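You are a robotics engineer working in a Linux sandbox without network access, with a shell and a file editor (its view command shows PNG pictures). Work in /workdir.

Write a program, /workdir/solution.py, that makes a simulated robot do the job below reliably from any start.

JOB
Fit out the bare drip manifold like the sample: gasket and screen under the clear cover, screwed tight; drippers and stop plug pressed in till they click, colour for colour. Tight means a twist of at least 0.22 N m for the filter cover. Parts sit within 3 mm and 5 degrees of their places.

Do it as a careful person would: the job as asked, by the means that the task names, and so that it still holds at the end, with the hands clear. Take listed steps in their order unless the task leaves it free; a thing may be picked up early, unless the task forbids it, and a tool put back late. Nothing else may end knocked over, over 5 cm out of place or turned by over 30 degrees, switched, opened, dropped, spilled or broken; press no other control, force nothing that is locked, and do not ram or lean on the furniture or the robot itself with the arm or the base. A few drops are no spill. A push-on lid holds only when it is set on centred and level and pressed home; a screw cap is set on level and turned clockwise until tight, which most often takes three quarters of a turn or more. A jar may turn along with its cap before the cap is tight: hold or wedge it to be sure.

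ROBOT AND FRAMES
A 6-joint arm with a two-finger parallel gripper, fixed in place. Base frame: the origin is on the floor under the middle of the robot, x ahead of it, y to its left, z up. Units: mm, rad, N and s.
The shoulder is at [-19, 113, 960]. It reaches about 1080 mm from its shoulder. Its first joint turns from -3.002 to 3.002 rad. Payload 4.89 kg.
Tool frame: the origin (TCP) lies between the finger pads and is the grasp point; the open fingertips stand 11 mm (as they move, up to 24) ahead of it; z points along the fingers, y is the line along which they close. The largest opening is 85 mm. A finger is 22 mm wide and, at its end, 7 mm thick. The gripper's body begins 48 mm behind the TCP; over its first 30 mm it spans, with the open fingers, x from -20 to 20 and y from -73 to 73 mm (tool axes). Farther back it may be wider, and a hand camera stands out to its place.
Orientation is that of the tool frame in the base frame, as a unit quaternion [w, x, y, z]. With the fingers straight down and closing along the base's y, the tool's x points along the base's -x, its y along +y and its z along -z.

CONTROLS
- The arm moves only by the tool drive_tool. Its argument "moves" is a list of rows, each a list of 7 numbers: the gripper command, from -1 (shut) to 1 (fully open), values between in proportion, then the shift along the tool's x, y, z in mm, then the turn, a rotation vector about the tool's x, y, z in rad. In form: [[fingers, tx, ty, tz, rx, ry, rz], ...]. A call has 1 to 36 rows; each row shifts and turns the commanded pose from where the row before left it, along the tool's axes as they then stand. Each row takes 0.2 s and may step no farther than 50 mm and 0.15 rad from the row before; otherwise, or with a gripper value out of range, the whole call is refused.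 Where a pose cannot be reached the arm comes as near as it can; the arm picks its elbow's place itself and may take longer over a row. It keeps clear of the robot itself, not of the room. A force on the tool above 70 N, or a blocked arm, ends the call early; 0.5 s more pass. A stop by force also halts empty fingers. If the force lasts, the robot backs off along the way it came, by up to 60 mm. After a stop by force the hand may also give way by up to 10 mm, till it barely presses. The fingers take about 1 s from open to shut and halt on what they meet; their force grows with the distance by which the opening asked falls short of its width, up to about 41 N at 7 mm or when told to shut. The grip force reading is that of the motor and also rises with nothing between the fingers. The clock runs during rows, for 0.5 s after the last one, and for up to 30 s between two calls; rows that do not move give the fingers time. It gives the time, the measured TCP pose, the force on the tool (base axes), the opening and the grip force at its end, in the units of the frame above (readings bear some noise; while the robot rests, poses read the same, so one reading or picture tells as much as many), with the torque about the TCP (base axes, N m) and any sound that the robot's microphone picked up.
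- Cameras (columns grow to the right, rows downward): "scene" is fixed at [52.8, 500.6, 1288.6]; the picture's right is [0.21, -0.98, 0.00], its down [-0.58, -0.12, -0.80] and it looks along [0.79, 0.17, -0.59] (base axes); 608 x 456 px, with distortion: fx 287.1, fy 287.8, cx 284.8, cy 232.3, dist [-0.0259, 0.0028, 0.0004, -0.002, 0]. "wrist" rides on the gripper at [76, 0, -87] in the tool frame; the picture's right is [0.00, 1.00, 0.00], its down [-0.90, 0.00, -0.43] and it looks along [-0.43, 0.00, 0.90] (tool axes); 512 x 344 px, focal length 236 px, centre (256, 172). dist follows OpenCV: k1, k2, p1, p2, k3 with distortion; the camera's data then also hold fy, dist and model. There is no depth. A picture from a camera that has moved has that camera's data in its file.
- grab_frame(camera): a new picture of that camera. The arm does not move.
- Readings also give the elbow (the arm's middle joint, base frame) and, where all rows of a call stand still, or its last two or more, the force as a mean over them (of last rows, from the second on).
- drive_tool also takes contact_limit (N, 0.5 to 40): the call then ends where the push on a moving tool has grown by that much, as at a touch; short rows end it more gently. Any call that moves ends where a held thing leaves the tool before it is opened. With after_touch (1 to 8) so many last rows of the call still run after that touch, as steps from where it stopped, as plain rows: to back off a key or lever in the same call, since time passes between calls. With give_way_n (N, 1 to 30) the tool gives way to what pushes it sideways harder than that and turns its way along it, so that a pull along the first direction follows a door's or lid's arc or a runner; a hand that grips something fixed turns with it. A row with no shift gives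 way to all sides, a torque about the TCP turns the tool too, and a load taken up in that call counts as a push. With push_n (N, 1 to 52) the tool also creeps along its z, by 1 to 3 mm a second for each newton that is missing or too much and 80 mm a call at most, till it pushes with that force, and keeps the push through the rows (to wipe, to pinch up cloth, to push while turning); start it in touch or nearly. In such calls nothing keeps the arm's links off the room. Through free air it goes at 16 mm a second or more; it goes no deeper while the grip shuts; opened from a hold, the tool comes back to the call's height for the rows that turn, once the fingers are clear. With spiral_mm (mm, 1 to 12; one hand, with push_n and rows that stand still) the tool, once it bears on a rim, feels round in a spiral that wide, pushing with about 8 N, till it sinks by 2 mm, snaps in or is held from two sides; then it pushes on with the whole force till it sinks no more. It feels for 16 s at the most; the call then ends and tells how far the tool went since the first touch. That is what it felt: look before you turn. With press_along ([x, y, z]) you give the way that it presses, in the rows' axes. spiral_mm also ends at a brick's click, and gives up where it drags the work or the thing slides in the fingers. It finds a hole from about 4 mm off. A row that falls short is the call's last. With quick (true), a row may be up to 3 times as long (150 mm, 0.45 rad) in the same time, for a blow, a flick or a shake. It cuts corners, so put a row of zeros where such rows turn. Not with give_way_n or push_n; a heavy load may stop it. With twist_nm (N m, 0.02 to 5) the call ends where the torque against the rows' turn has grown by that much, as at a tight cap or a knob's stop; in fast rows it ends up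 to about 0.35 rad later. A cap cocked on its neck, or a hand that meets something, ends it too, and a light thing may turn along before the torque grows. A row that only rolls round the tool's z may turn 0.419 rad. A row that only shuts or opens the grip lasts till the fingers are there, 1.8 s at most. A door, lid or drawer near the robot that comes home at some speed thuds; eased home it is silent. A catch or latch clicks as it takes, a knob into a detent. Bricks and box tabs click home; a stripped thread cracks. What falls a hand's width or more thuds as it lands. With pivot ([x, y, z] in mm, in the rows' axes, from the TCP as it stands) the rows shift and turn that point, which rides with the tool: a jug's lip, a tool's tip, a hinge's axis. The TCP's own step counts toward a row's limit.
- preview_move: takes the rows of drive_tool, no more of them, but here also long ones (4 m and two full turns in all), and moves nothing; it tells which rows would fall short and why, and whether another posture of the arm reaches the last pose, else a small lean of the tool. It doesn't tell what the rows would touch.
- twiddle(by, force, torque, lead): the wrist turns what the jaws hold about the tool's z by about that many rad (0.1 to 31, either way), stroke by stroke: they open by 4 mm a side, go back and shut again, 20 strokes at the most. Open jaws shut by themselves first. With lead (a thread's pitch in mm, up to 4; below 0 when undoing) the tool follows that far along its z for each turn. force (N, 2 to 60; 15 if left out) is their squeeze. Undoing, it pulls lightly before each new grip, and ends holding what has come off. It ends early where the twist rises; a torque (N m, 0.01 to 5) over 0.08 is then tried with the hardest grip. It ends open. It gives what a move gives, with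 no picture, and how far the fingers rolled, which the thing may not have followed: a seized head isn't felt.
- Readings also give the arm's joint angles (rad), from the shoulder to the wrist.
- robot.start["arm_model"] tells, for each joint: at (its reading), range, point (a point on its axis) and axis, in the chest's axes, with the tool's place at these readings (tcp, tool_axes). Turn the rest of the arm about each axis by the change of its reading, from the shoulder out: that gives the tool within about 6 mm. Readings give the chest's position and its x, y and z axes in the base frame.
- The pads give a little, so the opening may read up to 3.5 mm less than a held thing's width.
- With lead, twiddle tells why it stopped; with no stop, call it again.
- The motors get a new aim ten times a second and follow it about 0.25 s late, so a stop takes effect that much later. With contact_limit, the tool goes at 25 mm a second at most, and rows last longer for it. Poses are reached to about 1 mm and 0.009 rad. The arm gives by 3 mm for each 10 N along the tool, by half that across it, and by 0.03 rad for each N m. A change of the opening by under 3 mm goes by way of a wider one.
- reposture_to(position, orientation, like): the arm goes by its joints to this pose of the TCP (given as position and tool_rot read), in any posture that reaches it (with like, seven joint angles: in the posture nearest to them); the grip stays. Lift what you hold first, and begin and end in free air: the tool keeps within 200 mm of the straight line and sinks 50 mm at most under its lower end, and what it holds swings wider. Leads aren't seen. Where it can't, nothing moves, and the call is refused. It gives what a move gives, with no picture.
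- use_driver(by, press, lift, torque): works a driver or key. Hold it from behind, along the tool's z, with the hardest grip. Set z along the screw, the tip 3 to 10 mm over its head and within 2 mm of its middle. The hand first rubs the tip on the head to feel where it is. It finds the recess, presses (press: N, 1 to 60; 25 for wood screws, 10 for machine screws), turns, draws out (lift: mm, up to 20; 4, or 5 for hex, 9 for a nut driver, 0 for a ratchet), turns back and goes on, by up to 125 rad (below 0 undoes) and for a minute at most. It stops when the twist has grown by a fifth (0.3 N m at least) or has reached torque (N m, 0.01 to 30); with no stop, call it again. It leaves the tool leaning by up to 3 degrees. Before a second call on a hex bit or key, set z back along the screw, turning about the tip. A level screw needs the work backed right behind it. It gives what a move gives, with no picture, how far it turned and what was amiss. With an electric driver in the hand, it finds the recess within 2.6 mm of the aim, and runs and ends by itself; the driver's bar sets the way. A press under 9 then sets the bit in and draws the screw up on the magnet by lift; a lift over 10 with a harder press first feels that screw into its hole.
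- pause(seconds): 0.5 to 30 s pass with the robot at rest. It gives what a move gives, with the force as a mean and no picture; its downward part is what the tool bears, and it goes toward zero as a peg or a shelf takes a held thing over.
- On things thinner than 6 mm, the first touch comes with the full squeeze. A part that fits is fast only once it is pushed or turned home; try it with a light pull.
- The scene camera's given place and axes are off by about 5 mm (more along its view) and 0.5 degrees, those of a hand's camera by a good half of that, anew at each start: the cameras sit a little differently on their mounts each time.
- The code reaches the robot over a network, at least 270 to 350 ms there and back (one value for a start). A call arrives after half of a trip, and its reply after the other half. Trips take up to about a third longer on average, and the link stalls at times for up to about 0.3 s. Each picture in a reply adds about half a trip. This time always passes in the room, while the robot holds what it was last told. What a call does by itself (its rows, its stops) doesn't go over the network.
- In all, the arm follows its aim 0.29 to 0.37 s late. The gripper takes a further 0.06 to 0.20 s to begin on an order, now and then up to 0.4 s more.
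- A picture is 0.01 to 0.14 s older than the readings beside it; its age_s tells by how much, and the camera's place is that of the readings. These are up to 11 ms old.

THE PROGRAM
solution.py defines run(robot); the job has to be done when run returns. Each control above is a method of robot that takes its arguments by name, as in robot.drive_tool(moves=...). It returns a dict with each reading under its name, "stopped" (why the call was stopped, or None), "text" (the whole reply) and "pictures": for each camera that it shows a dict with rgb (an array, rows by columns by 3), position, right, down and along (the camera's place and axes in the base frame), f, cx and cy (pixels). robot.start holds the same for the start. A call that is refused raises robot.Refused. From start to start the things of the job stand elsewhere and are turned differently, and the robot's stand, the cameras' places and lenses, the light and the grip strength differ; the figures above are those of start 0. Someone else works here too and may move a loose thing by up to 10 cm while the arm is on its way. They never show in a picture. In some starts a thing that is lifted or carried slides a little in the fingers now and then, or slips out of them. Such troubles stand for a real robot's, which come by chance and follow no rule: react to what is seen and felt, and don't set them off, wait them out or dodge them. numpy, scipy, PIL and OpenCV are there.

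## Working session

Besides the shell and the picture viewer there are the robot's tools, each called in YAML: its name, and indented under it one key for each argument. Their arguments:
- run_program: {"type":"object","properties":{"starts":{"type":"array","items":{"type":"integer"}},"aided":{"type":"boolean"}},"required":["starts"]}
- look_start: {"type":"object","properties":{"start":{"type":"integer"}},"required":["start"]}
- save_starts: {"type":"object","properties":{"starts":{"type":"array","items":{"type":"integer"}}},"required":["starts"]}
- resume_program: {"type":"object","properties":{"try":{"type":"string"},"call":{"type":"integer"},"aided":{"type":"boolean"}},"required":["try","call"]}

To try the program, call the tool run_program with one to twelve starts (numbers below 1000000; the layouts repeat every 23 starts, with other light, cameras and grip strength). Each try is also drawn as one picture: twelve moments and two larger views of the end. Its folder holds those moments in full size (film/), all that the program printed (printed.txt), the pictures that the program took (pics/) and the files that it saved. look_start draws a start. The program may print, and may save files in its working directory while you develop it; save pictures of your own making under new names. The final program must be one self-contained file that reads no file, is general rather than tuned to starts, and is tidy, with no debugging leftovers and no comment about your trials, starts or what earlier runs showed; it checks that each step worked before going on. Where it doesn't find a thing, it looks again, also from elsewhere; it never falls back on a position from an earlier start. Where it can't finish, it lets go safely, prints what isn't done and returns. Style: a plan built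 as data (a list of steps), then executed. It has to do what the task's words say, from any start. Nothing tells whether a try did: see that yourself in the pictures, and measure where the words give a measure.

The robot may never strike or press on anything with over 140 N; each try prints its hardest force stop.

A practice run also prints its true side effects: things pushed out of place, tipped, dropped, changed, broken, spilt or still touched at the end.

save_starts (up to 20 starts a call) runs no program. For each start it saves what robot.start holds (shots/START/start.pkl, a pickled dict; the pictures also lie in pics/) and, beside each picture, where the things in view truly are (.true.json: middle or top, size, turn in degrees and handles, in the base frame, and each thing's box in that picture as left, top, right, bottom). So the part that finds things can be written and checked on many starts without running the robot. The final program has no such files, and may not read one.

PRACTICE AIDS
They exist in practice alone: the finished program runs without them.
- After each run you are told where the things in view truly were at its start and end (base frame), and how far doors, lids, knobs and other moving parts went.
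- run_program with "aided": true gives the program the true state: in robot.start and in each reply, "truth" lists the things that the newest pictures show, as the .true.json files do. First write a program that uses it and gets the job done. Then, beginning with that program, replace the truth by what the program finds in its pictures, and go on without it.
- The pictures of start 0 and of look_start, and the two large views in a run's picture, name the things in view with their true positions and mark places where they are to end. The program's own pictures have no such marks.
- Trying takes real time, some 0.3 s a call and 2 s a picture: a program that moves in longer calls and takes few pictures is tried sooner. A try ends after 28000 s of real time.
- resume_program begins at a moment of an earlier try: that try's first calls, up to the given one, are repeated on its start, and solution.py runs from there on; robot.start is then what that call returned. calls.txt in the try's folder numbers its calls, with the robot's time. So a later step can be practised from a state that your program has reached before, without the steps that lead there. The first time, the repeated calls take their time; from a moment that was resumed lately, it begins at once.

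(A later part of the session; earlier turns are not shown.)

run_program:
  starts: [150,151,152,153,154,155,156,157,158,159,160,172]

```text
start 150: the program ran to its end; ended at 775 s after 335 calls; force stops 0; side effects: none; picture: runs/032_start150/film.png
truly, at the start (base frame, mm): bare drip manifold middle [488.0, 595.0, 764.0], turned 1.0 degrees; gasket middle [297.0, 503.0, 754.0], turned -93.0 degrees; filter screen middle [361.0, 469.0, 769.0], turned -87.0 degrees; filter cover middle [287.0, 600.0, 770.0], turned -5.0 degrees; dripper middle [735.0, 525.0, 758.0], turned 41.0 degrees; dripper middle [657.0, 669.0, 758.0], turned -66.0 degrees; stop plug middle [622.0, 474.0, 752.0], turned -130.0 degrees; dripper middle [361.0, 516.0, 762.0], turned -90.0 degrees; dripper middle [651.0, 551.0, 758.0], turned 168.0 degrees; dripper middle [505.0, 515.0, 762.0], turned -90.0 degrees; dripper middle [332.0, 657.0, 758.0], turned 22.0 degrees; gasket rest middle [297.0, 503.0, 746.0], turned -3.0 degrees
truly, at the end (base frame, mm): bare drip manifold middle [488.0, 595.0, 764.0], turned 1.0 degrees; gasket middle [397.0, 590.0, 776.0], turned -69.0 degrees; filter screen middle [397.0, 590.0, 803.0], turned -129.0 degrees; filter cover middle [398.0, 590.0, 808.0], turned -9.0 degrees; dripper middle [454.0, 591.0, 782.0], turned -151.0 degrees; dripper middle [478.0, 591.0, 782.0], turned 132.0 degrees; stop plug middle [502.0, 592.0, 776.0], turned -117.0 degrees; dripper middle [526.0, 592.0, 782.0], turned -120.0 degrees; dripper middle [550.0, 593.0, 782.0], turned 168.0 degrees; dripper middle [574.0, 593.0, 782.0], turned -102.0 degrees; dripper middle [598.0, 594.0, 782.0], turned 29.0 degrees; sample drip manifold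 middle [480.0, 695.0, 789.0], turned 0.0 degrees; dripper holder middle [468.0, 516.0, 747.0], turned 0.0 degrees; mouldy soil block middle [340.0, 770.0, 761.0], turned -70.0 degrees; gasket rest middle [297.0, 503.0, 746.0], turned -3.0 degrees; vermiculite cup middle [430.0, 900.0, 783.0], turned -90.0 degrees
done: find the bare manifold
done: calibrate the hand's camera on it
done: look over the table
done: read the sample
done: pick out the loose parts
done: map the stands that they are on
done: map what else stands in the way
done: search for the parts that did not show
done: fit the gasket
done: fit the screen
done: fit the cover
done: screw the cover tight
done: fit the dripper of port 7
done: fit the dripper of port 6
done: fit the dripper of port 5
done: fit the dripper of port 4
done: fit the dripper of port 2
done: fit the dripper of port 1
done: fit the stop plug
done: inspect the ports
the manifold is fitted out

start 151: the program ran to its end; ended at 775 s after 322 calls; force stops 0; side effects: none; picture: runs/032_start151/film.png
truly, at the start (base frame, mm): bare drip manifold middle [269.0, 646.0, 764.0], turned 92.0 degrees; gasket middle [330.0, 438.0, 754.0], turned 0.0 degrees; filter screen middle [387.0, 441.0, 769.0], turned 79.0 degrees; filter cover middle [83.0, 418.0, 770.0], turned -16.0 degrees; dripper middle [346.0, 821.0, 758.0], turned 31.0 degrees; dripper middle [244.0, 830.0, 758.0], turned -80.0 degrees; stop plug middle [302.0, 852.0, 752.0], turned 143.0 degrees; dripper middle [274.0, 480.0, 758.0], turned -158.0 degrees; dripper middle [347.0, 594.0, 762.0], turned 0.0 degrees; dripper middle [392.0, 709.0, 758.0], turned -168.0 degrees; dripper middle [388.0, 516.0, 758.0], turned -164.0 degrees;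 gasket rest middle [330.0, 438.0, 746.0], turned 90.0 degrees; dripper holder middle [347.0, 630.0, 747.0], turned 90.0 degrees; sample drip manifold middle [155.0, 630.0, 789.0], turned 90.0 degrees; mouldy soil block middle [80.0, 490.0, 761.0], turned 20.0 degrees
truly, at the end (base frame, mm): bare drip manifold middle [268.0, 645.0, 764.0], turned 92.0 degrees; gasket middle [273.0, 555.0, 776.0], turned 43.0 degrees; filter screen middle [273.0, 556.0, 803.0], turned 78.0 degrees; filter cover middle [274.0, 555.0, 808.0], turned 0.0 degrees; dripper middle [272.0, 611.0, 782.0], turned -150.0 degrees; dripper middle [271.0, 635.0, 782.0], turned -80.0 degrees; stop plug middle [271.0, 659.0, 776.0], turned 155.0 degrees; dripper middle [270.0, 683.0, 782.0], turned -145.0 degrees; dripper middle [269.0, 707.0, 782.0], turned 24.0 degrees; dripper middle [268.0, 731.0, 782.0], turned -78.0 degrees; dripper middle [268.0, 755.0, 782.0], turned -86.0 degrees; sample drip manifold middle [155.0, 630.0, 789.0], turned 90.0 degrees; dripper holder middle [347.0, 630.0, 747.0], turned 90.0 degrees; mouldy soil block middle [80.0, 490.0, 761.0], turned 20.0 degrees; gasket rest middle [330.0, 438.0, 746.0], turned 90.0 degrees; vermiculite cup middle [-50.0, 580.0, 783.0], turned 0.0 degrees
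done: find the bare manifold
done: calibrate the hand's camera on it
done: look over the table
done: read the sample
done: pick out the loose parts
done: map the stands that they are on
done: map what else stands in the way
done: search for the parts that did not show
done: fit the gasket
done: fit the screen
done: fit the cover
done: screw the cover tight
done: fit the dripper of port 7
done: fit the dripper of port 6
done: fit the dripper of port 5
done: fit the dripper of port 4
done: fit the dripper of port 2
done: fit the dripper of port 1
done: fit the stop plug
done: inspect the ports
the manifold is fitted out

start 152: the program ran to its end; ended at 816 s after 335 calls; force stops 0; side effects: none; picture: runs/032_start152/film.png
truly, at the start (base frame, mm): bare drip manifold middle [398.0, 818.0, 764.0], turned 47.0 degrees; gasket middle [307.0, 603.0, 754.0], turned -49.0 degrees; filter screen middle [197.0, 650.0, 769.0], turned 31.0 degrees; filter cover middle [182.0, 734.0, 770.0], turned 157.0 degrees; dripper middle [592.0, 818.0, 758.0], turned -176.0 degrees; dripper middle [510.0, 802.0, 762.0], turned -46.0 degrees; stop plug middle [484.0, 777.0, 756.0], turned -46.0 degrees; dripper middle [354.0, 653.0, 762.0], turned -46.0 degrees; dripper middle [406.0, 702.0, 762.0], turned -46.0 degrees; dripper middle [458.0, 752.0, 762.0], turned -46.0 degrees; dripper middle [438.0, 668.0, 758.0], turned 58.0 degrees
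truly, at the end (base frame, mm): bare drip manifold middle [398.0, 815.0, 764.0], turned 46.0 degrees; gasket middle [338.0, 749.0, 776.0], turned -39.0 degrees; filter screen middle [338.0, 748.0, 803.0], turned 35.0 degrees; filter cover middle [338.0, 748.0, 808.0], turned 145.0 degrees; dripper middle [377.0, 788.0, 782.0], turned -38.0 degrees; dripper middle [394.0, 806.0, 782.0], turned -70.0 degrees; stop plug middle [410.0, 823.0, 776.0], turned -52.0 degrees; dripper middle [427.0, 840.0, 782.0], turned -58.0 degrees; dripper middle [444.0, 857.0, 782.0], turned -100.0 degrees; dripper middle [460.0, 875.0, 782.0], turned -76.0 degrees; dripper middle [477.0, 892.0, 782.0], turned -62.0 degrees; sample drip manifold middle [308.0, 866.0, 789.0], turned 45.0 degrees; dripper holder middle [432.0, 727.0, 747.0], turned 44.0 degrees; mouldy soil block middle [156.0, 820.0, 761.0], turned -25.0 degrees; gasket rest middle [307.0, 603.0, 746.0], turned 41.0 degrees; vermiculite cup middle [127.0, 976.0, 783.0], turned -45.0 degrees
done: find the bare manifold
done: calibrate the hand's camera on it
done: look over the table
done: read the sample
done: pick out the loose parts
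done: map the stands that they are on
done: map what else stands in the way
done: search for the parts that did not show
done: fit the gasket
done: fit the screen
done: fit the cover
done: screw the cover tight
done: fit the dripper of port 7
done: fit the dripper of port 6
done: fit the dripper of port 5
done: fit the dripper of port 4
done: fit the dripper of port 2
done: fit the dripper of port 1
done: fit the stop plug
done: inspect the ports
the manifold is fitted out

start 153: the program ran to its end; ended at 791 s after 333 calls; force stops 0; side effects: none; picture: runs/032_start153/film.png
truly, at the start (base frame, mm): bare drip manifold middle [275.0, 821.0, 764.0], turned 44.0 degrees; gasket middle [173.0, 648.0, 754.0], turned -42.0 degrees; filter screen middle [99.0, 660.0, 769.0], turned -138.0 degrees; filter cover middle [82.0, 723.0, 770.0], turned 57.0 degrees; dripper middle [413.0, 842.0, 762.0], turned -45.0 degrees; dripper middle [302.0, 672.0, 758.0], turned 56.0 degrees; dripper middle [251.0, 637.0, 758.0], turned -49.0 degrees; gasket rest middle [173.0, 648.0, 746.0], turned 48.0 degrees
truly, at the end (base frame, mm): bare drip manifold middle [274.0, 820.0, 764.0], turned 44.0 degrees; gasket middle [210.0, 756.0, 776.0], turned -35.0 degrees; filter screen middle [211.0, 755.0, 803.0], turned -147.0 degrees; filter cover middle [211.0, 755.0, 808.0], turned 41.0 degrees; dripper middle [252.0, 794.0, 782.0], turned -58.0 degrees; dripper middle [269.0, 811.0, 782.0], turned 99.0 degrees; stop plug middle [286.0, 828.0, 776.0], turned -67.0 degrees; dripper middle [303.0, 844.0, 782.0], turned -34.0 degrees; dripper middle [321.0, 861.0, 782.0], turned -73.0 degrees; dripper middle [338.0, 878.0, 782.0], turned -45.0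 degrees; dripper middle [355.0, 894.0, 782.0], turned 147.0 degrees; sample drip manifold middle [201.0, 902.0, 789.0], turned 45.0 degrees; dripper holder middle [337.0, 766.0, 747.0], turned 45.0 degrees; mouldy soil block middle [49.0, 856.0, 761.0], turned -25.0 degrees; gasket rest middle [173.0, 648.0, 746.0], turned 48.0 degrees; vermiculite cup middle [21.0, 1011.0, 783.0], turned -45.0 degrees
done: find the bare manifold
done: calibrate the hand's camera on it
done: look over the table
done: read the sample
done: pick out the loose parts
done: map the stands that they are on
done: map what else stands in the way
done: search for the parts that did not show
done: fit the gasket
done: fit the screen
done: fit the cover
done: screw the cover tight
done: fit the dripper of port 7
done: fit the dripper of port 6
done: fit the dripper of port 5
done: fit the dripper of port 4
done: fit the dripper of port 2
done: fit the dripper of port 1
done: fit the stop plug
done: inspect the ports
the manifold is fitted out

start 154: the program ran to its end; ended at 742 s after 324 calls; force stops 0; side effects: none; picture: runs/032_start154/film.png
truly, at the start (base frame, mm): bare drip manifold middle [764.0, -73.0, 764.0], turned -41.0 degrees; gasket middle [585.0, -6.0, 754.0], turned -128.0 degrees; filter screen middle [770.0, 247.0, 769.0], turned 125.0 degrees; filter cover middle [624.0, 102.0, 770.0], turned -147.0 degrees; dripper middle [838.0, -275.0, 758.0], turned -17.0 degrees; dripper middle [913.0, -205.0, 758.0], turned 33.0 degrees; stop plug middle [758.0, -180.0, 756.0], turned -135.0 degrees; dripper middle [631.0, -53.0, 762.0], turned -135.0 degrees; dripper middle [682.0, -104.0, 762.0], turned -135.0 degrees; dripper middle [689.0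, -177.0, 758.0], turned -51.0 degrees; dripper middle [671.0, 69.0, 758.0], turned -6.0 degrees
truly, at the end (base frame, mm): bare drip manifold middle [764.0, -74.0, 764.0], turned -41.0 degrees; gasket middle [694.0, -17.0, 776.0], turned -128.0 degrees; filter screen middle [693.0, -17.0, 803.0], turned 85.0 degrees; filter cover middle [694.0, -17.0, 808.0], turned -146.0 degrees; dripper middle [736.0, -54.0, 782.0], turned 150.0 degrees; dripper middle [754.0, -69.0, 782.0], turned 32.0 degrees; stop plug middle [772.0, -85.0, 776.0], turned -147.0 degrees; dripper middle [790.0, -101.0, 782.0], turned 177.0 degrees; dripper middle [809.0, -116.0, 782.0], turned 45.0 degrees; dripper middle [827.0, -132.0, 782.0], turned 14.0 degrees; dripper middle [845.0, -148.0, 782.0], turned -36.0 degrees; sample drip manifold middle [831.0, 11.0, 789.0], turned -45.0 degrees; dripper holder middle [707.0, -129.0, 747.0], turned -45.0 degrees; gasket rest middle [585.0, -6.0, 746.0], turned -38.0 degrees; mouldy soil block middle [785.0, 163.0, 761.0], turned -115.0 degrees; vermiculite cup middle [940.0, 191.0, 783.0], turned -135.0 degrees
done: find the bare manifold
done: calibrate the hand's camera on it
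done: look over the table
done: read the sample
done: pick out the loose parts
done: map the stands that they are on
done: map what else stands in the way
done: search for the parts that did not show
done: fit the gasket
done: fit the screen
done: fit the cover
done: screw the cover tight
done: fit the dripper of port 7
done: fit the dripper of port 6
done: fit the dripper of port 5
done: fit the dripper of port 4
done: fit the dripper of port 2
done: fit the dripper of port 1
done: fit the stop plug
done: inspect the ports
the manifold is fitted out

start 155: the program ran to its end; ended at 754 s after 332 calls; force stops 0; side effects: none; picture: runs/032_start155/film.png
truly, at the start (base frame, mm): bare drip manifold middle [386.0, -585.0, 764.0], turned -86.0 degrees; gasket middle [303.0, -379.0, 754.0], turned -174.0 degrees; filter screen middle [389.0, -428.0, 769.0], turned -121.0 degrees; filter cover middle [561.0, -346.0, 770.0], turned -154.0 degrees; dripper middle [303.0, -580.0, 762.0], turned 180.0 degrees; dripper middle [283.0, -763.0, 758.0], turned 42.0 degrees; stop plug middle [328.0, -823.0, 752.0], turned 16.0 degrees; dripper middle [303.0, -472.0, 762.0], turned 180.0 degrees; dripper middle [261.0, -518.0, 758.0], turned 88.0 degrees; dripper middle [303.0, -616.0, 762.0], turned 180.0 degrees; dripper middle [303.0, -508.0, 762.0], turned 180.0 degrees; gasket rest middle [303.0, -379.0, 746.0], turned -84.0 degrees; mouldy soil block middle [570.0, -440.0, 761.0], turned -160.0 degrees
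truly, at the end (base frame, mm): bare drip manifold middle [384.0, -584.0, 764.0], turned -87.0 degrees; gasket middle [376.0, -494.0, 776.0], turned -175.0 degrees; filter screen middle [375.0, -494.0, 803.0], turned -115.0 degrees; filter cover middle [376.0, -494.0, 808.0], turned 179.0 degrees; dripper middle [379.0, -550.0, 782.0], turned -6.0 degrees; dripper middle [381.0, -574.0, 782.0], turned 48.0 degrees; stop plug middle [382.0, -598.0, 776.0], turned 10.0 degrees; dripper middle [384.0, -622.0, 782.0], turned 138.0 degrees; dripper middle [385.0, -646.0, 782.0], turned 3.0 degrees; dripper middle [386.0, -670.0, 782.0], turned 179.0 degrees; dripper middle [388.0, -694.0, 782.0], turned -162.0 degrees; sample drip manifold middle [495.0, -580.0, 789.0], turned -90.0 degrees; dripper holder middle [303.0, -580.0, 747.0], turned -90.0 degrees; mouldy soil block middle [570.0, -440.0, 761.0], turned -160.0 degrees; gasket rest middle [303.0, -379.0, 746.0], turned -84.0 degrees; seed dish middle [720.0, -690.0, 753.0], turned 180.0 degrees
done: find the bare manifold
done: calibrate the hand's camera on it
done: look over the table
done: read the sample
done: pick out the loose parts
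done: map the stands that they are on
done: map what else stands in the way
done: search for the parts that did not show
done: fit the gasket
done: fit the screen
done: fit the cover
done: screw the cover tight
done: fit the dripper of port 7
done: fit the dripper of port 6
done: fit the dripper of port 5
done: fit the dripper of port 4
done: fit the dripper of port 2
done: fit the dripper of port 1
done: fit the stop plug
done: inspect the ports
the manifold is fitted out

start 156: the program ran to its end; ended at 739 s after 333 calls; force stops 0; side effects: none; picture: runs/032_start156/film.png
truly, at the start (base frame, mm): bare drip manifold middle [280.0, 687.0, 764.0], turned -1.0 degrees; gasket middle [93.0, 688.0, 754.0], turned -75.0 degrees; filter screen middle [61.0, 612.0, 769.0], turned -163.0 degrees; filter cover middle [110.0, 788.0, 770.0], turned 88.0 degrees; dripper middle [488.0, 703.0, 758.0], turned -137.0 degrees; dripper middle [489.0, 602.0, 758.0], turned 151.0 degrees; stop plug middle [350.0, 612.0, 756.0], turned -90.0 degrees; dripper middle [347.0, 568.0, 758.0], turned 22.0 degrees; dripper middle [449.0, 636.0, 758.0], turned 38.0 degrees; dripper middle [279.0, 562.0, 758.0], turned -24.0 degrees; dripper middle [127.0, 614.0, 758.0], turned 81.0 degrees; dripper holder middle [278.0, 612.0, 747.0], turned 0.0 degrees
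truly, at the end (base frame, mm): bare drip manifold middle [279.0, 684.0, 764.0], turned 0.0 degrees; gasket middle [189.0, 683.0, 776.0], turned -93.0 degrees; filter screen middle [188.0, 682.0, 803.0], turned -162.0 degrees; filter cover middle [189.0, 682.0, 808.0], turned 77.0 degrees; dripper middle [245.0, 682.0, 782.0], turned 30.0 degrees; dripper middle [269.0, 681.0, 782.0], turned 151.0 degrees; stop plug middle [293.0, 681.0, 776.0], turned -138.0 degrees; dripper middle [317.0, 681.0, 782.0], turned -67.0 degrees; dripper middle [341.0, 681.0, 782.0], turned 45.0 degrees; dripper middle [365.0, 681.0, 782.0], turned -115.0 degrees; dripper middle [389.0, 680.0, 782.0], turned 63.0 degrees; dripper holder middle [278.0, 612.0, 747.0], turned 0.0 degrees; sample drip manifold middle [280.0, 795.0, 789.0], turned 0.0 degrees; gasket rest middle [93.0, 688.0, 746.0], turned 15.0 degrees; mouldy soil block middle [140.0, 870.0, 761.0], turned -70.0 degrees; vermiculite cup middle [230.0, 1000.0, 783.0], turned -90.0 degrees
done: find the bare manifold
done: calibrate the hand's camera on it
done: look over the table
done: read the sample
done: pick out the loose parts
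done: map the stands that they are on
done: map what else stands in the way
done: search for the parts that did not show
done: fit the gasket
done: fit the screen
done: fit the cover
done: screw the cover tight
done: fit the dripper of port 7
done: fit the dripper of port 6
done: fit the dripper of port 5
done: fit the dripper of port 4
done: fit the dripper of port 2
done: fit the dripper of port 1
done: fit the stop plug
done: inspect the ports
the manifold is fitted out

start 157: the program ran to its end; ended at 2020 s after 842 calls; force stops 0; side effects: none; picture: runs/032_start157/film.png
truly, at the start (base frame, mm): bare drip manifold middle [323.0, 736.0, 764.0], turned 45.0 degrees; gasket middle [232.0, 538.0, 754.0], turned -36.0 degrees; filter screen middle [204.0, 617.0, 769.0], turned 25.0 degrees; filter cover middle [30.0, 664.0, 770.0], turned 78.0 degrees; dripper middle [343.0, 579.0, 758.0], turned -53.0 degrees; dripper middle [476.0, 903.0, 758.0], turned 31.0 degrees; stop plug middle [430.0, 856.0, 752.0], turned -160.0 degrees; dripper middle [292.0, 590.0, 762.0], turned -45.0 degrees; dripper middle [385.0, 619.0, 758.0], turned -112.0 degrees; dripper middle [513.0, 792.0, 758.0], turned -47.0 degrees; dripper middle [317.0, 616.0, 762.0], turned -45.0 degrees; gasket rest middle [232.0, 538.0, 746.0], turned 54.0 degrees; dripper holder middle [368.0, 667.0, 747.0], turned 45.0 degrees; sample drip manifold middle [237.0, 795.0, 789.0], turned 45.0 degrees; mouldy soil block middle [85.0, 750.0, 761.0], turned -25.0 degrees
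truly, at the end (base frame, mm): bare drip manifold middle [322.0, 735.0, 764.0], turned 45.0 degrees; mouldy soil block middle [85.0, 750.0, 761.0], turned -25.0 degrees; plastic plant pot middle [-49.0, 813.0, 785.0], turned -45.0 degrees; sample drip manifold middle [237.0, 795.0, 789.0], turned 45.0 degrees; vermiculite cup middle [57.0, 905.0, 783.0], turned -45.0 degrees; gasket rest middle [232.0, 538.0, 746.0], turned 54.0 degrees; dripper holder middle [368.0, 667.0, 747.0], turned 45.0 degrees; plastic plant pot middle [-141.0, 919.0, 785.0], turned -45.0 degrees
done: find the bare manifold
done: calibrate the hand's camera on it
done: look over the table
done: read the sample
done: pick out the loose parts
done: map the stands that they are on
done: map what else stands in the way
done: search for the parts that did not show
done: fit the gasket
done: fit the screen
done: fit the cover
done: screw the cover tight
done: fit the dripper of port 7
setback: fit the dripper of port 6: the dripper of port 6 has left the hand
setback: fit the dripper of port 6: the dripper of port 6 is nowhere to be seen
setback: fit the dripper of port 6: the dripper of port 6 is nowhere to be seen
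setback: fit the dripper of port 6: the dripper of port 6 is nowhere to be seen
done: fit the dripper of port 5
done: fit the dripper of port 4
done: fit the dripper of port 2
done: fit the dripper of port 1
done: fit the stop plug
setback: inspect the ports: the dripper of port 6 is nowhere to be seen
setback: inspect the ports: the dripper of port 6 is nowhere to be seen
setback: inspect the ports: the dripper of port 6 is nowhere to be seen
not done: inspect the ports
not fitted: the dripper of port 6

start 158: the program ran to its end; ended at 821 s after 357 calls; force stops 0; side effects: none; picture: runs/032_start158/film.png
truly, at the start (base frame, mm): bare drip manifold middle [310.0, 722.0, 764.0], turned 45.0 degrees; gasket middle [223.0, 530.0, 754.0], turned -41.0 degrees; filter screen middle [52.0, 701.0, 769.0], turned 42.0 degrees; filter cover middle [136.0, 597.0, 770.0], turned 96.0 degrees; dripper middle [348.0, 655.0, 762.0], turned -46.0 degrees; dripper middle [472.0, 805.0, 758.0], turned -134.0 degrees; stop plug middle [501.0, 845.0, 752.0], turned 131.0 degrees; dripper middle [516.0, 799.0, 758.0], turned -53.0 degrees; dripper middle [322.0, 630.0, 762.0], turned -46.0 degrees; dripper middle [374.0, 680.0, 762.0], turned -46.0 degrees; dripper middle [297.0, 604.0, 762.0], turned -46.0 degrees; gasket rest middle [223.0, 530.0, 746.0], turned 49.0 degrees; mouldy soil block middle [85.0, 750.0, 761.0], turned -25.0 degrees; dripper holder middle [348.0, 655.0, 747.0], turned 44.0 degrees; sample drip manifold middle [237.0, 795.0, 789.0], turned 45.0 degrees; plastic plant pot middle [-49.0, 813.0, 785.0], turned -45.0 degrees
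truly, at the end (base frame, mm): bare drip manifold middle [310.0, 722.0, 764.0], turned 45.0 degrees; gasket middle [249.0, 656.0, 776.0], turned -22.0 degrees; filter screen middle [249.0, 656.0, 803.0], turned 40.0 degrees; filter cover middle [249.0, 656.0, 808.0], turned 93.0 degrees; dripper middle [288.0, 696.0, 782.0], turned 142.0 degrees; dripper middle [305.0, 713.0, 782.0], turned 58.0 degrees; stop plug middle [322.0, 730.0, 776.0], turned -72.0 degrees; dripper middle [339.0, 747.0, 782.0], turned 157.0 degrees; dripper middle [356.0, 763.0, 782.0], turned -21.0 degrees; dripper middle [373.0, 780.0, 782.0], turned -46.0 degrees; dripper middle [390.0, 797.0, 782.0], turned -75.0 degrees; sample drip manifold middle [237.0, 795.0, 789.0], turned 45.0 degrees; dripper holder middle [348.0, 655.0, 747.0], turned 45.0 degrees; mouldy soil block middle [85.0, 750.0, 761.0], turned -25.0 degrees; gasket rest middle [223.0, 530.0, 746.0], turned 49.0 degrees; seed dish middle [156.0, 1032.0, 753.0], turned -45.0 degrees
done: find the bare manifold
done: calibrate the hand's camera on it
done: look over the table
done: read the sample
done: pick out the loose parts
done: map the stands that they are on
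done: map what else stands in the way
done: search for the parts that did not show
done: fit the gasket
done: fit the screen
setback: fit the cover: the cover is not where it was
done: fit the cover
done: screw the cover tight
done: fit the dripper of port 7
done: fit the dripper of port 6
done: fit the dripper of port 5
done: fit the dripper of port 4
done: fit the dripper of port 2
done: fit the dripper of port 1
done: fit the stop plug
done: inspect the ports
the manifold is fitted out

start 159: the program ran to its end; ended at 774 s after 325 calls; force stops 0; side effects: none; picture: runs/032_start159/film.png
truly, at the start (base frame, mm): bare drip manifold middle [280.0, 691.0, 764.0], turned 0.0 degrees; gasket middle [75.0, 627.0, 754.0], turned -90.0 degrees; filter screen middle [115.0, 689.0, 769.0], turned -75.0 degrees; filter cover middle [97.0, 770.0, 770.0], turned -123.0 degrees; dripper middle [511.0, 733.0, 758.0], turned -26.0 degrees; dripper middle [470.0, 704.0, 758.0], turned -90.0 degrees; stop plug middle [431.0, 719.0, 752.0], turned -8.0 degrees; dripper middle [135.0, 564.0, 758.0], turned -134.0 degrees; dripper middle [494.0, 633.0, 758.0], turned -129.0 degrees; dripper middle [313.0, 613.0, 762.0], turned -92.0 degrees; dripper middle [274.0, 566.0, 758.0], turned -100.0 degrees; dripper holder middle [277.0, 614.0, 747.0], turned -2.0 degrees
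truly, at the end (base frame, mm): bare drip manifold middle [279.0, 690.0, 764.0], turned -1.0 degrees; gasket middle [189.0, 688.0, 776.0], turned -97.0 degrees; filter screen middle [190.0, 689.0, 803.0], turned -75.0 degrees; filter cover middle [189.0, 688.0, 808.0], turned -133.0 degrees; dripper middle [245.0, 687.0, 782.0], turned 143.0 degrees; dripper middle [269.0, 687.0, 782.0], turned -42.0 degrees; stop plug middle [293.0, 686.0, 776.0], turned -20.0 degrees; dripper middle [317.0, 686.0, 782.0], turned 57.0 degrees; dripper middle [341.0, 686.0, 782.0], turned -141.0 degrees; dripper middle [365.0, 685.0, 782.0], turned -104.0 degrees; dripper middle [389.0, 685.0, 782.0], turned 140.0 degrees; dripper holder middle [277.0, 614.0, 747.0], turned -2.0 degrees; sample drip manifold middle [280.0, 795.0, 789.0], turned 0.0 degrees; mouldy soil block middle [140.0, 870.0, 761.0], turned -70.0 degrees; gasket rest middle [75.0, 627.0, 746.0], turned 0.0 degrees; vermiculite cup middle [230.0, 1000.0, 783.0], turned -90.0 degrees
done: find the bare manifold
done: calibrate the hand's camera on it
done: look over the table
done: read the sample
done: pick out the loose parts
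done: map the stands that they are on
done: map what else stands in the way
done: search for the parts that did not show
done: fit the gasket
done: fit the screen
done: fit the cover
done: screw the cover tight
done: fit the dripper of port 7
done: fit the dripper of port 6
done: fit the dripper of port 5
done: fit the dripper of port 4
done: fit the dripper of port 2
done: fit the dripper of port 1
done: fit the stop plug
done: inspect the ports
the manifold is fitted out

start 160: the program ran to its end; ended at 1251 s after 513 calls; force stops 0; side effects: none; picture: runs/032_start160/film.png
truly, at the start (base frame, mm): bare drip manifold middle [691.0, -280.0, 764.0], turned -90.0 degrees; gasket middle [621.0, -92.0, 754.0], turned -179.0 degrees; filter screen middle [902.0, -80.0, 769.0], turned -64.0 degrees; filter cover middle [789.0, -106.0, 770.0], turned -144.0 degrees; dripper middle [610.0, -273.0, 762.0], turned -176.0 degrees; dripper middle [632.0, -432.0, 758.0], turned 138.0 degrees; dripper middle [602.0, -165.0, 762.0], turned -176.0 degrees; dripper middle [623.0, -489.0, 758.0], turned -161.0 degrees; dripper middle [688.0, -123.0, 758.0], turned -67.0 degrees
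truly, at the end (base frame, mm): bare drip manifold middle [690.0, -280.0, 764.0], turned -90.0 degrees; gasket middle [687.0, -191.0, 776.0], turned -178.0 degrees; filter screen middle [687.0, -191.0, 803.0], turned -172.0 degrees; filter cover middle [687.0, -190.0, 808.0], turned -174.0 degrees; dripper middle [687.0, -246.0, 782.0], turned -2.0 degrees; dripper middle [687.0, -270.0, 782.0], turned 84.0 degrees; stop plug middle [687.0, -294.0, 776.0], turned -14.0 degrees; dripper middle [687.0, -318.0, 782.0], turned 149.0 degrees; dripper middle [687.0, -342.0, 782.0], turned 135.0 degrees; dripper middle [687.0, -366.0, 782.0], turned -172.0 degrees; dripper middle [687.0, -390.0, 782.0], turned -102.0 degrees; dripper holder middle [610.0, -273.0, 747.0], turned -86.0 degrees; sample drip manifold middle [795.0, -280.0, 789.0], turned -90.0 degrees; gasket rest middle [621.0, -92.0, 746.0], turned -89.0 degrees; mouldy soil block middle [870.0, -140.0, 761.0], turned -160.0 degrees; vermiculite cup middle [1000.0, -230.0, 783.0], turned 180.0 degrees
done: find the bare manifold
done: calibrate the hand's camera on it
done: look over the table
done: read the sample
done: pick out the loose parts
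done: map the stands that they are on
done: map what else stands in the way
done: search for the parts that did not show
done: fit the gasket
done: fit the screen
done: fit the cover
done: screw the cover tight
done: fit the dripper of port 7
done: fit the dripper of port 6
done: fit the dripper of port 5
done: fit the dripper of port 4
done: fit the dripper of port 2
done: fit the dripper of port 1
setback: fit the stop plug: the stop plug is not where it was
setback: fit the stop plug: the stop plug does not go in
setback: fit the stop plug: the stop plug does not go in
done: fit the stop plug
done: inspect the ports
the manifold is fitted out

start 172: the program ran to its end; ended at 795 s after 329 calls; force stops 0; side effects: none; picture: runs/032_start172/film.png
truly, at the start (base frame, mm): bare drip manifold middle [158.0, 837.0, 764.0], turned 45.0 degrees; gasket middle [39.0, 621.0, 754.0], turned -46.0 degrees; filter screen middle [139.0, 649.0, 769.0], turned -60.0 degrees; filter cover middle [-94.0, 743.0, 770.0], turned -45.0 degrees; dripper middle [230.0, 741.0, 758.0], turned -49.0 degrees; dripper middle [316.0, 858.0, 758.0], turned 136.0 degrees; stop plug middle [247.0, 817.0, 756.0], turned -45.0 degrees; dripper middle [120.0, 689.0, 762.0], turned -45.0 degrees; dripper middle [76.0, 671.0, 758.0], turned -51.0 degrees; dripper middle [221.0, 791.0, 762.0], turned -45.0 degrees; dripper middle [145.0, 715.0, 762.0], turned -45.0 degrees; gasket rest middle [39.0, 621.0, 746.0], turned 44.0 degrees
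truly, at the end (base frame, mm): bare drip manifold middle [158.0, 837.0, 764.0], turned 45.0 degrees; gasket middle [97.0, 770.0, 776.0], turned -46.0 degrees; filter screen middle [98.0, 770.0, 803.0], turned -101.0 degrees; filter cover middle [97.0, 770.0, 808.0], turned -67.0 degrees; dripper middle [136.0, 810.0, 782.0], turned 40.0 degrees; dripper middle [153.0, 827.0, 782.0], turned 149.0 degrees; stop plug middle [170.0, 845.0, 776.0], turned -57.0 degrees; dripper middle [187.0, 862.0, 782.0], turned -75.0 degrees; dripper middle [204.0, 879.0, 782.0], turned -44.0 degrees; dripper middle [221.0, 896.0, 782.0], turned 135.0 degrees; dripper middle [238.0, 913.0, 782.0], turned -70.0 degrees; sample drip manifold middle [60.0, 902.0, 789.0], turned 45.0 degrees; dripper holder middle [196.0, 766.0, 747.0], turned 45.0 degrees; mouldy soil block middle [-92.0, 856.0, 761.0], turned -25.0 degrees; gasket rest middle [39.0, 621.0, 746.0], turned 44.0 degrees; seed dish middle [-21.0, 1138.0, 753.0], turned -45.0 degrees
done: find the bare manifold
done: calibrate the hand's camera on it
done: look over the table
done: read the sample
done: pick out the loose parts
done: map the stands that they are on
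done: map what else stands in the way
done: search for the parts that did not show
done: fit the gasket
done: fit the screen
done: fit the cover
done: screw the cover tight
done: fit the dripper of port 7
done: fit the dripper of port 6
done: fit the dripper of port 5
done: fit the dripper of port 4
done: fit the dripper of port 2
done: fit the dripper of port 1
done: fit the stop plug
done: inspect the ports
the manifold is fitted out
```

View /workdir/runs/032_start157/film.png

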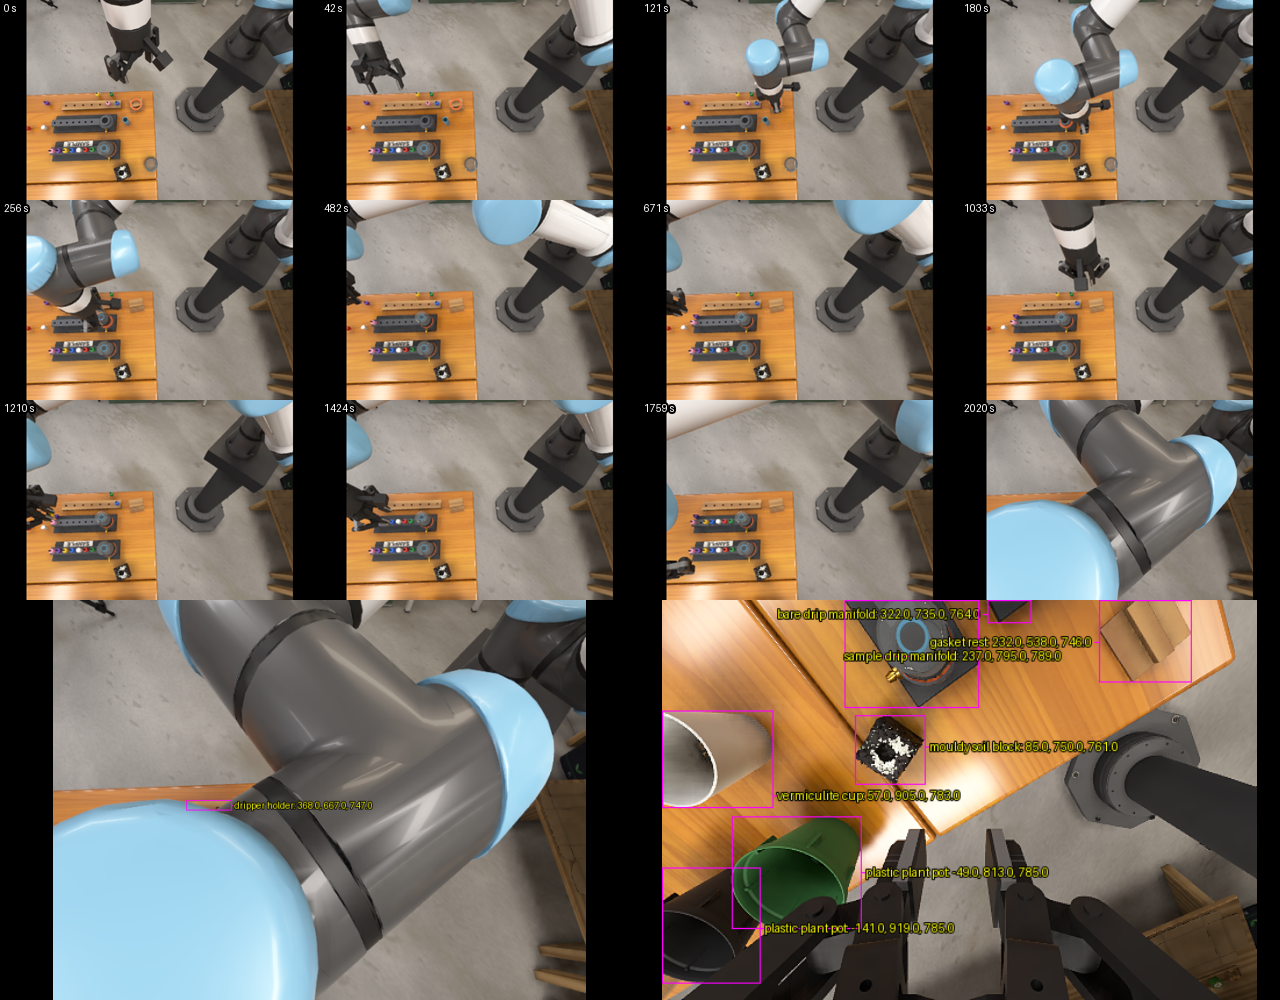

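```bash
cd /workdir && ls runs/032_start157 runs/032_start157/film && ls runs/032_start157/pics | wc -l && sed -n 1,3p runs/032_start157/calls.txt && cat dev/ends.py
```

```text
runs/032_start157:
calls.txt
film
film.png
pics
printed.txt
solution.py

runs/032_start157/film:
00_0s.png
01_42s.png
02_121s.png
03_180s.png
04_256s.png
05_482s.png
06_671s.png
07_1033s.png
08_1210s.png
09_1424s.png
10_1759s.png
11_2020s.png
464
1 2.9 s drive_tool
2 4.1 s drive_tool
3 4.4 s grab_frame
"""Montage of the last look of each try, laid flat so that both manifolds lie side by side."""
import sys,glob,json,cv2,numpy as np
exec(''.join(open(f).read() for f in sorted(glob.glob('/workdir/src/p[01]_*.py'))))
tiles=[]
for run in sorted(glob.glob('/workdir/runs/'+sys.argv[1])):
    F=sorted(glob.glob(run+'/pics/*_wrist.json'),key=lambda f:int(f.split('/')[-1].split('_')[0]))[-3:]
    best=None
    for f in F:
        J=json.load(open(f)); J['rgb']=cv2.imread(f[:-4]+'png'); v=View(J,None,28)
        c=v.on_plane(v.centre+[0,-48],790); g=level_grid(c,170,0.85,790)[::-1]
        im,sh=v.colours(g); hsv=cv2.cvtColor(np.uint8(im),cv2.COLOR_BGR2HSV)
        n=((hsv[...,1]>110)&((hsv[...,0]<4)|(hsv[...,0]>30))&(hsv[...,2]>70)&sh).sum()
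        if best is None or n>best[0]: best=n,np.uint8(im*v.shows(v.project(g))[...,None])
    t=np.ascontiguousarray(best[1][:400,:400]); cv2.putText(t,run.split('_start')[-1],(5,20),0,.7,(255,255,255),2); tiles.append(t)
while len(tiles)%4: tiles.append(tiles[0]*0)
cv2.imwrite('/workdir/v/ends.png',np.vstack([np.hstack(tiles[i:i+4]) for i in range(0,len(tiles),4)]))
```

```bash
cd /workdir && sed -n 165,215p runs/032_start157/calls.txt | tr '\n' ';'; echo; ls runs/032_start157/pics | grep png | sed -n 45,75p | tr '\n' ' '; python - <<'E'
import cv2,numpy as np
R='/workdir/runs/032_start157/film/'
ims=[cv2.imread(R+f) for f in ('00_0s.png','05_482s.png','07_1033s.png','10_1759s.png')]
print(ims[0].shape)
h,w=ims[0].shape[:2]
cr=[cv2.resize(i[int(h*.42):int(h*.95),0:int(w*.55)],None,fx=2,fy=2,interpolation=cv2.INTER_CUBIC) for i in ims]
cv2.imwrite('/workdir/v/a.png',np.vstack([np.hstack(cr[:2]),np.hstack(cr[2:])]))
E
```

```text
165 430.3 s drive_tool;166 433.1 s drive_tool;167 434.2 s drive_tool;168 434.6 s grab_frame;169 436.7 s drive_tool;170 439.9 s drive_tool;171 441.4 s drive_tool;172 443.4 s drive_tool;173 445.7 s drive_tool;174 448.7 s drive_tool;175 449.8 s drive_tool;176 450.1 s grab_frame;177 451.6 s drive_tool;178 455.4 s drive_tool;179 456.6 s drive_tool;180 456.9 s grab_frame;181 458.6 s drive_tool;182 459.7 s drive_tool;183 460.9 s drive_tool;184 463.9 s drive_tool;185 465.3 s drive_tool;186 467.2 s drive_tool;187 469.0 s drive_tool;188 477.1 s drive_tool;189 480.2 s drive_tool;190 481.4 s drive_tool;191 481.7 s grab_frame;192 483.9 s drive_tool;193 487.0 s drive_tool;194 488.6 s drive_tool;195 490.5 s drive_tool;196 492.8 s drive_tool;197 498.5 s drive_tool;198 500.0 s drive_tool;199 501.2 s drive_tool;200 504.0 s drive_tool;201 505.1 s drive_tool;202 505.5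 s grab_frame;203 509.5 s drive_tool;204 510.7 s drive_tool;205 511.1 s grab_frame;206 515.1 s drive_tool;207 516.3 s drive_tool;208 516.7 s grab_frame;209 524.4 s drive_tool;210 525.5 s drive_tool;211 525.9 s grab_frame;212 530.0 s drive_tool;213 531.1 s drive_tool;214 531.5 s grab_frame;215 535.5 s drive_tool;
240_wrist.png 243_wrist.png 246_wrist.png 249_wrist.png 253_wrist.png 256_wrist.png 259_wrist.png 262_wrist.png 266_wrist.png 269_wrist.png 272_wrist.png 275_wrist.png 278_wrist.png 282_wrist.png 285_wrist.png 288_wrist.png 291_wrist.png 295_wrist.png 298_wrist.png 301_wrist.png 304_wrist.png 307_wrist.png 311_wrist.png 314_wrist.png 317_wrist.png 320_wrist.png 323_wrist.png 327_wrist.png 330_wrist.png 333_wrist.png 336_wrist.png (400, 640, 3)
```

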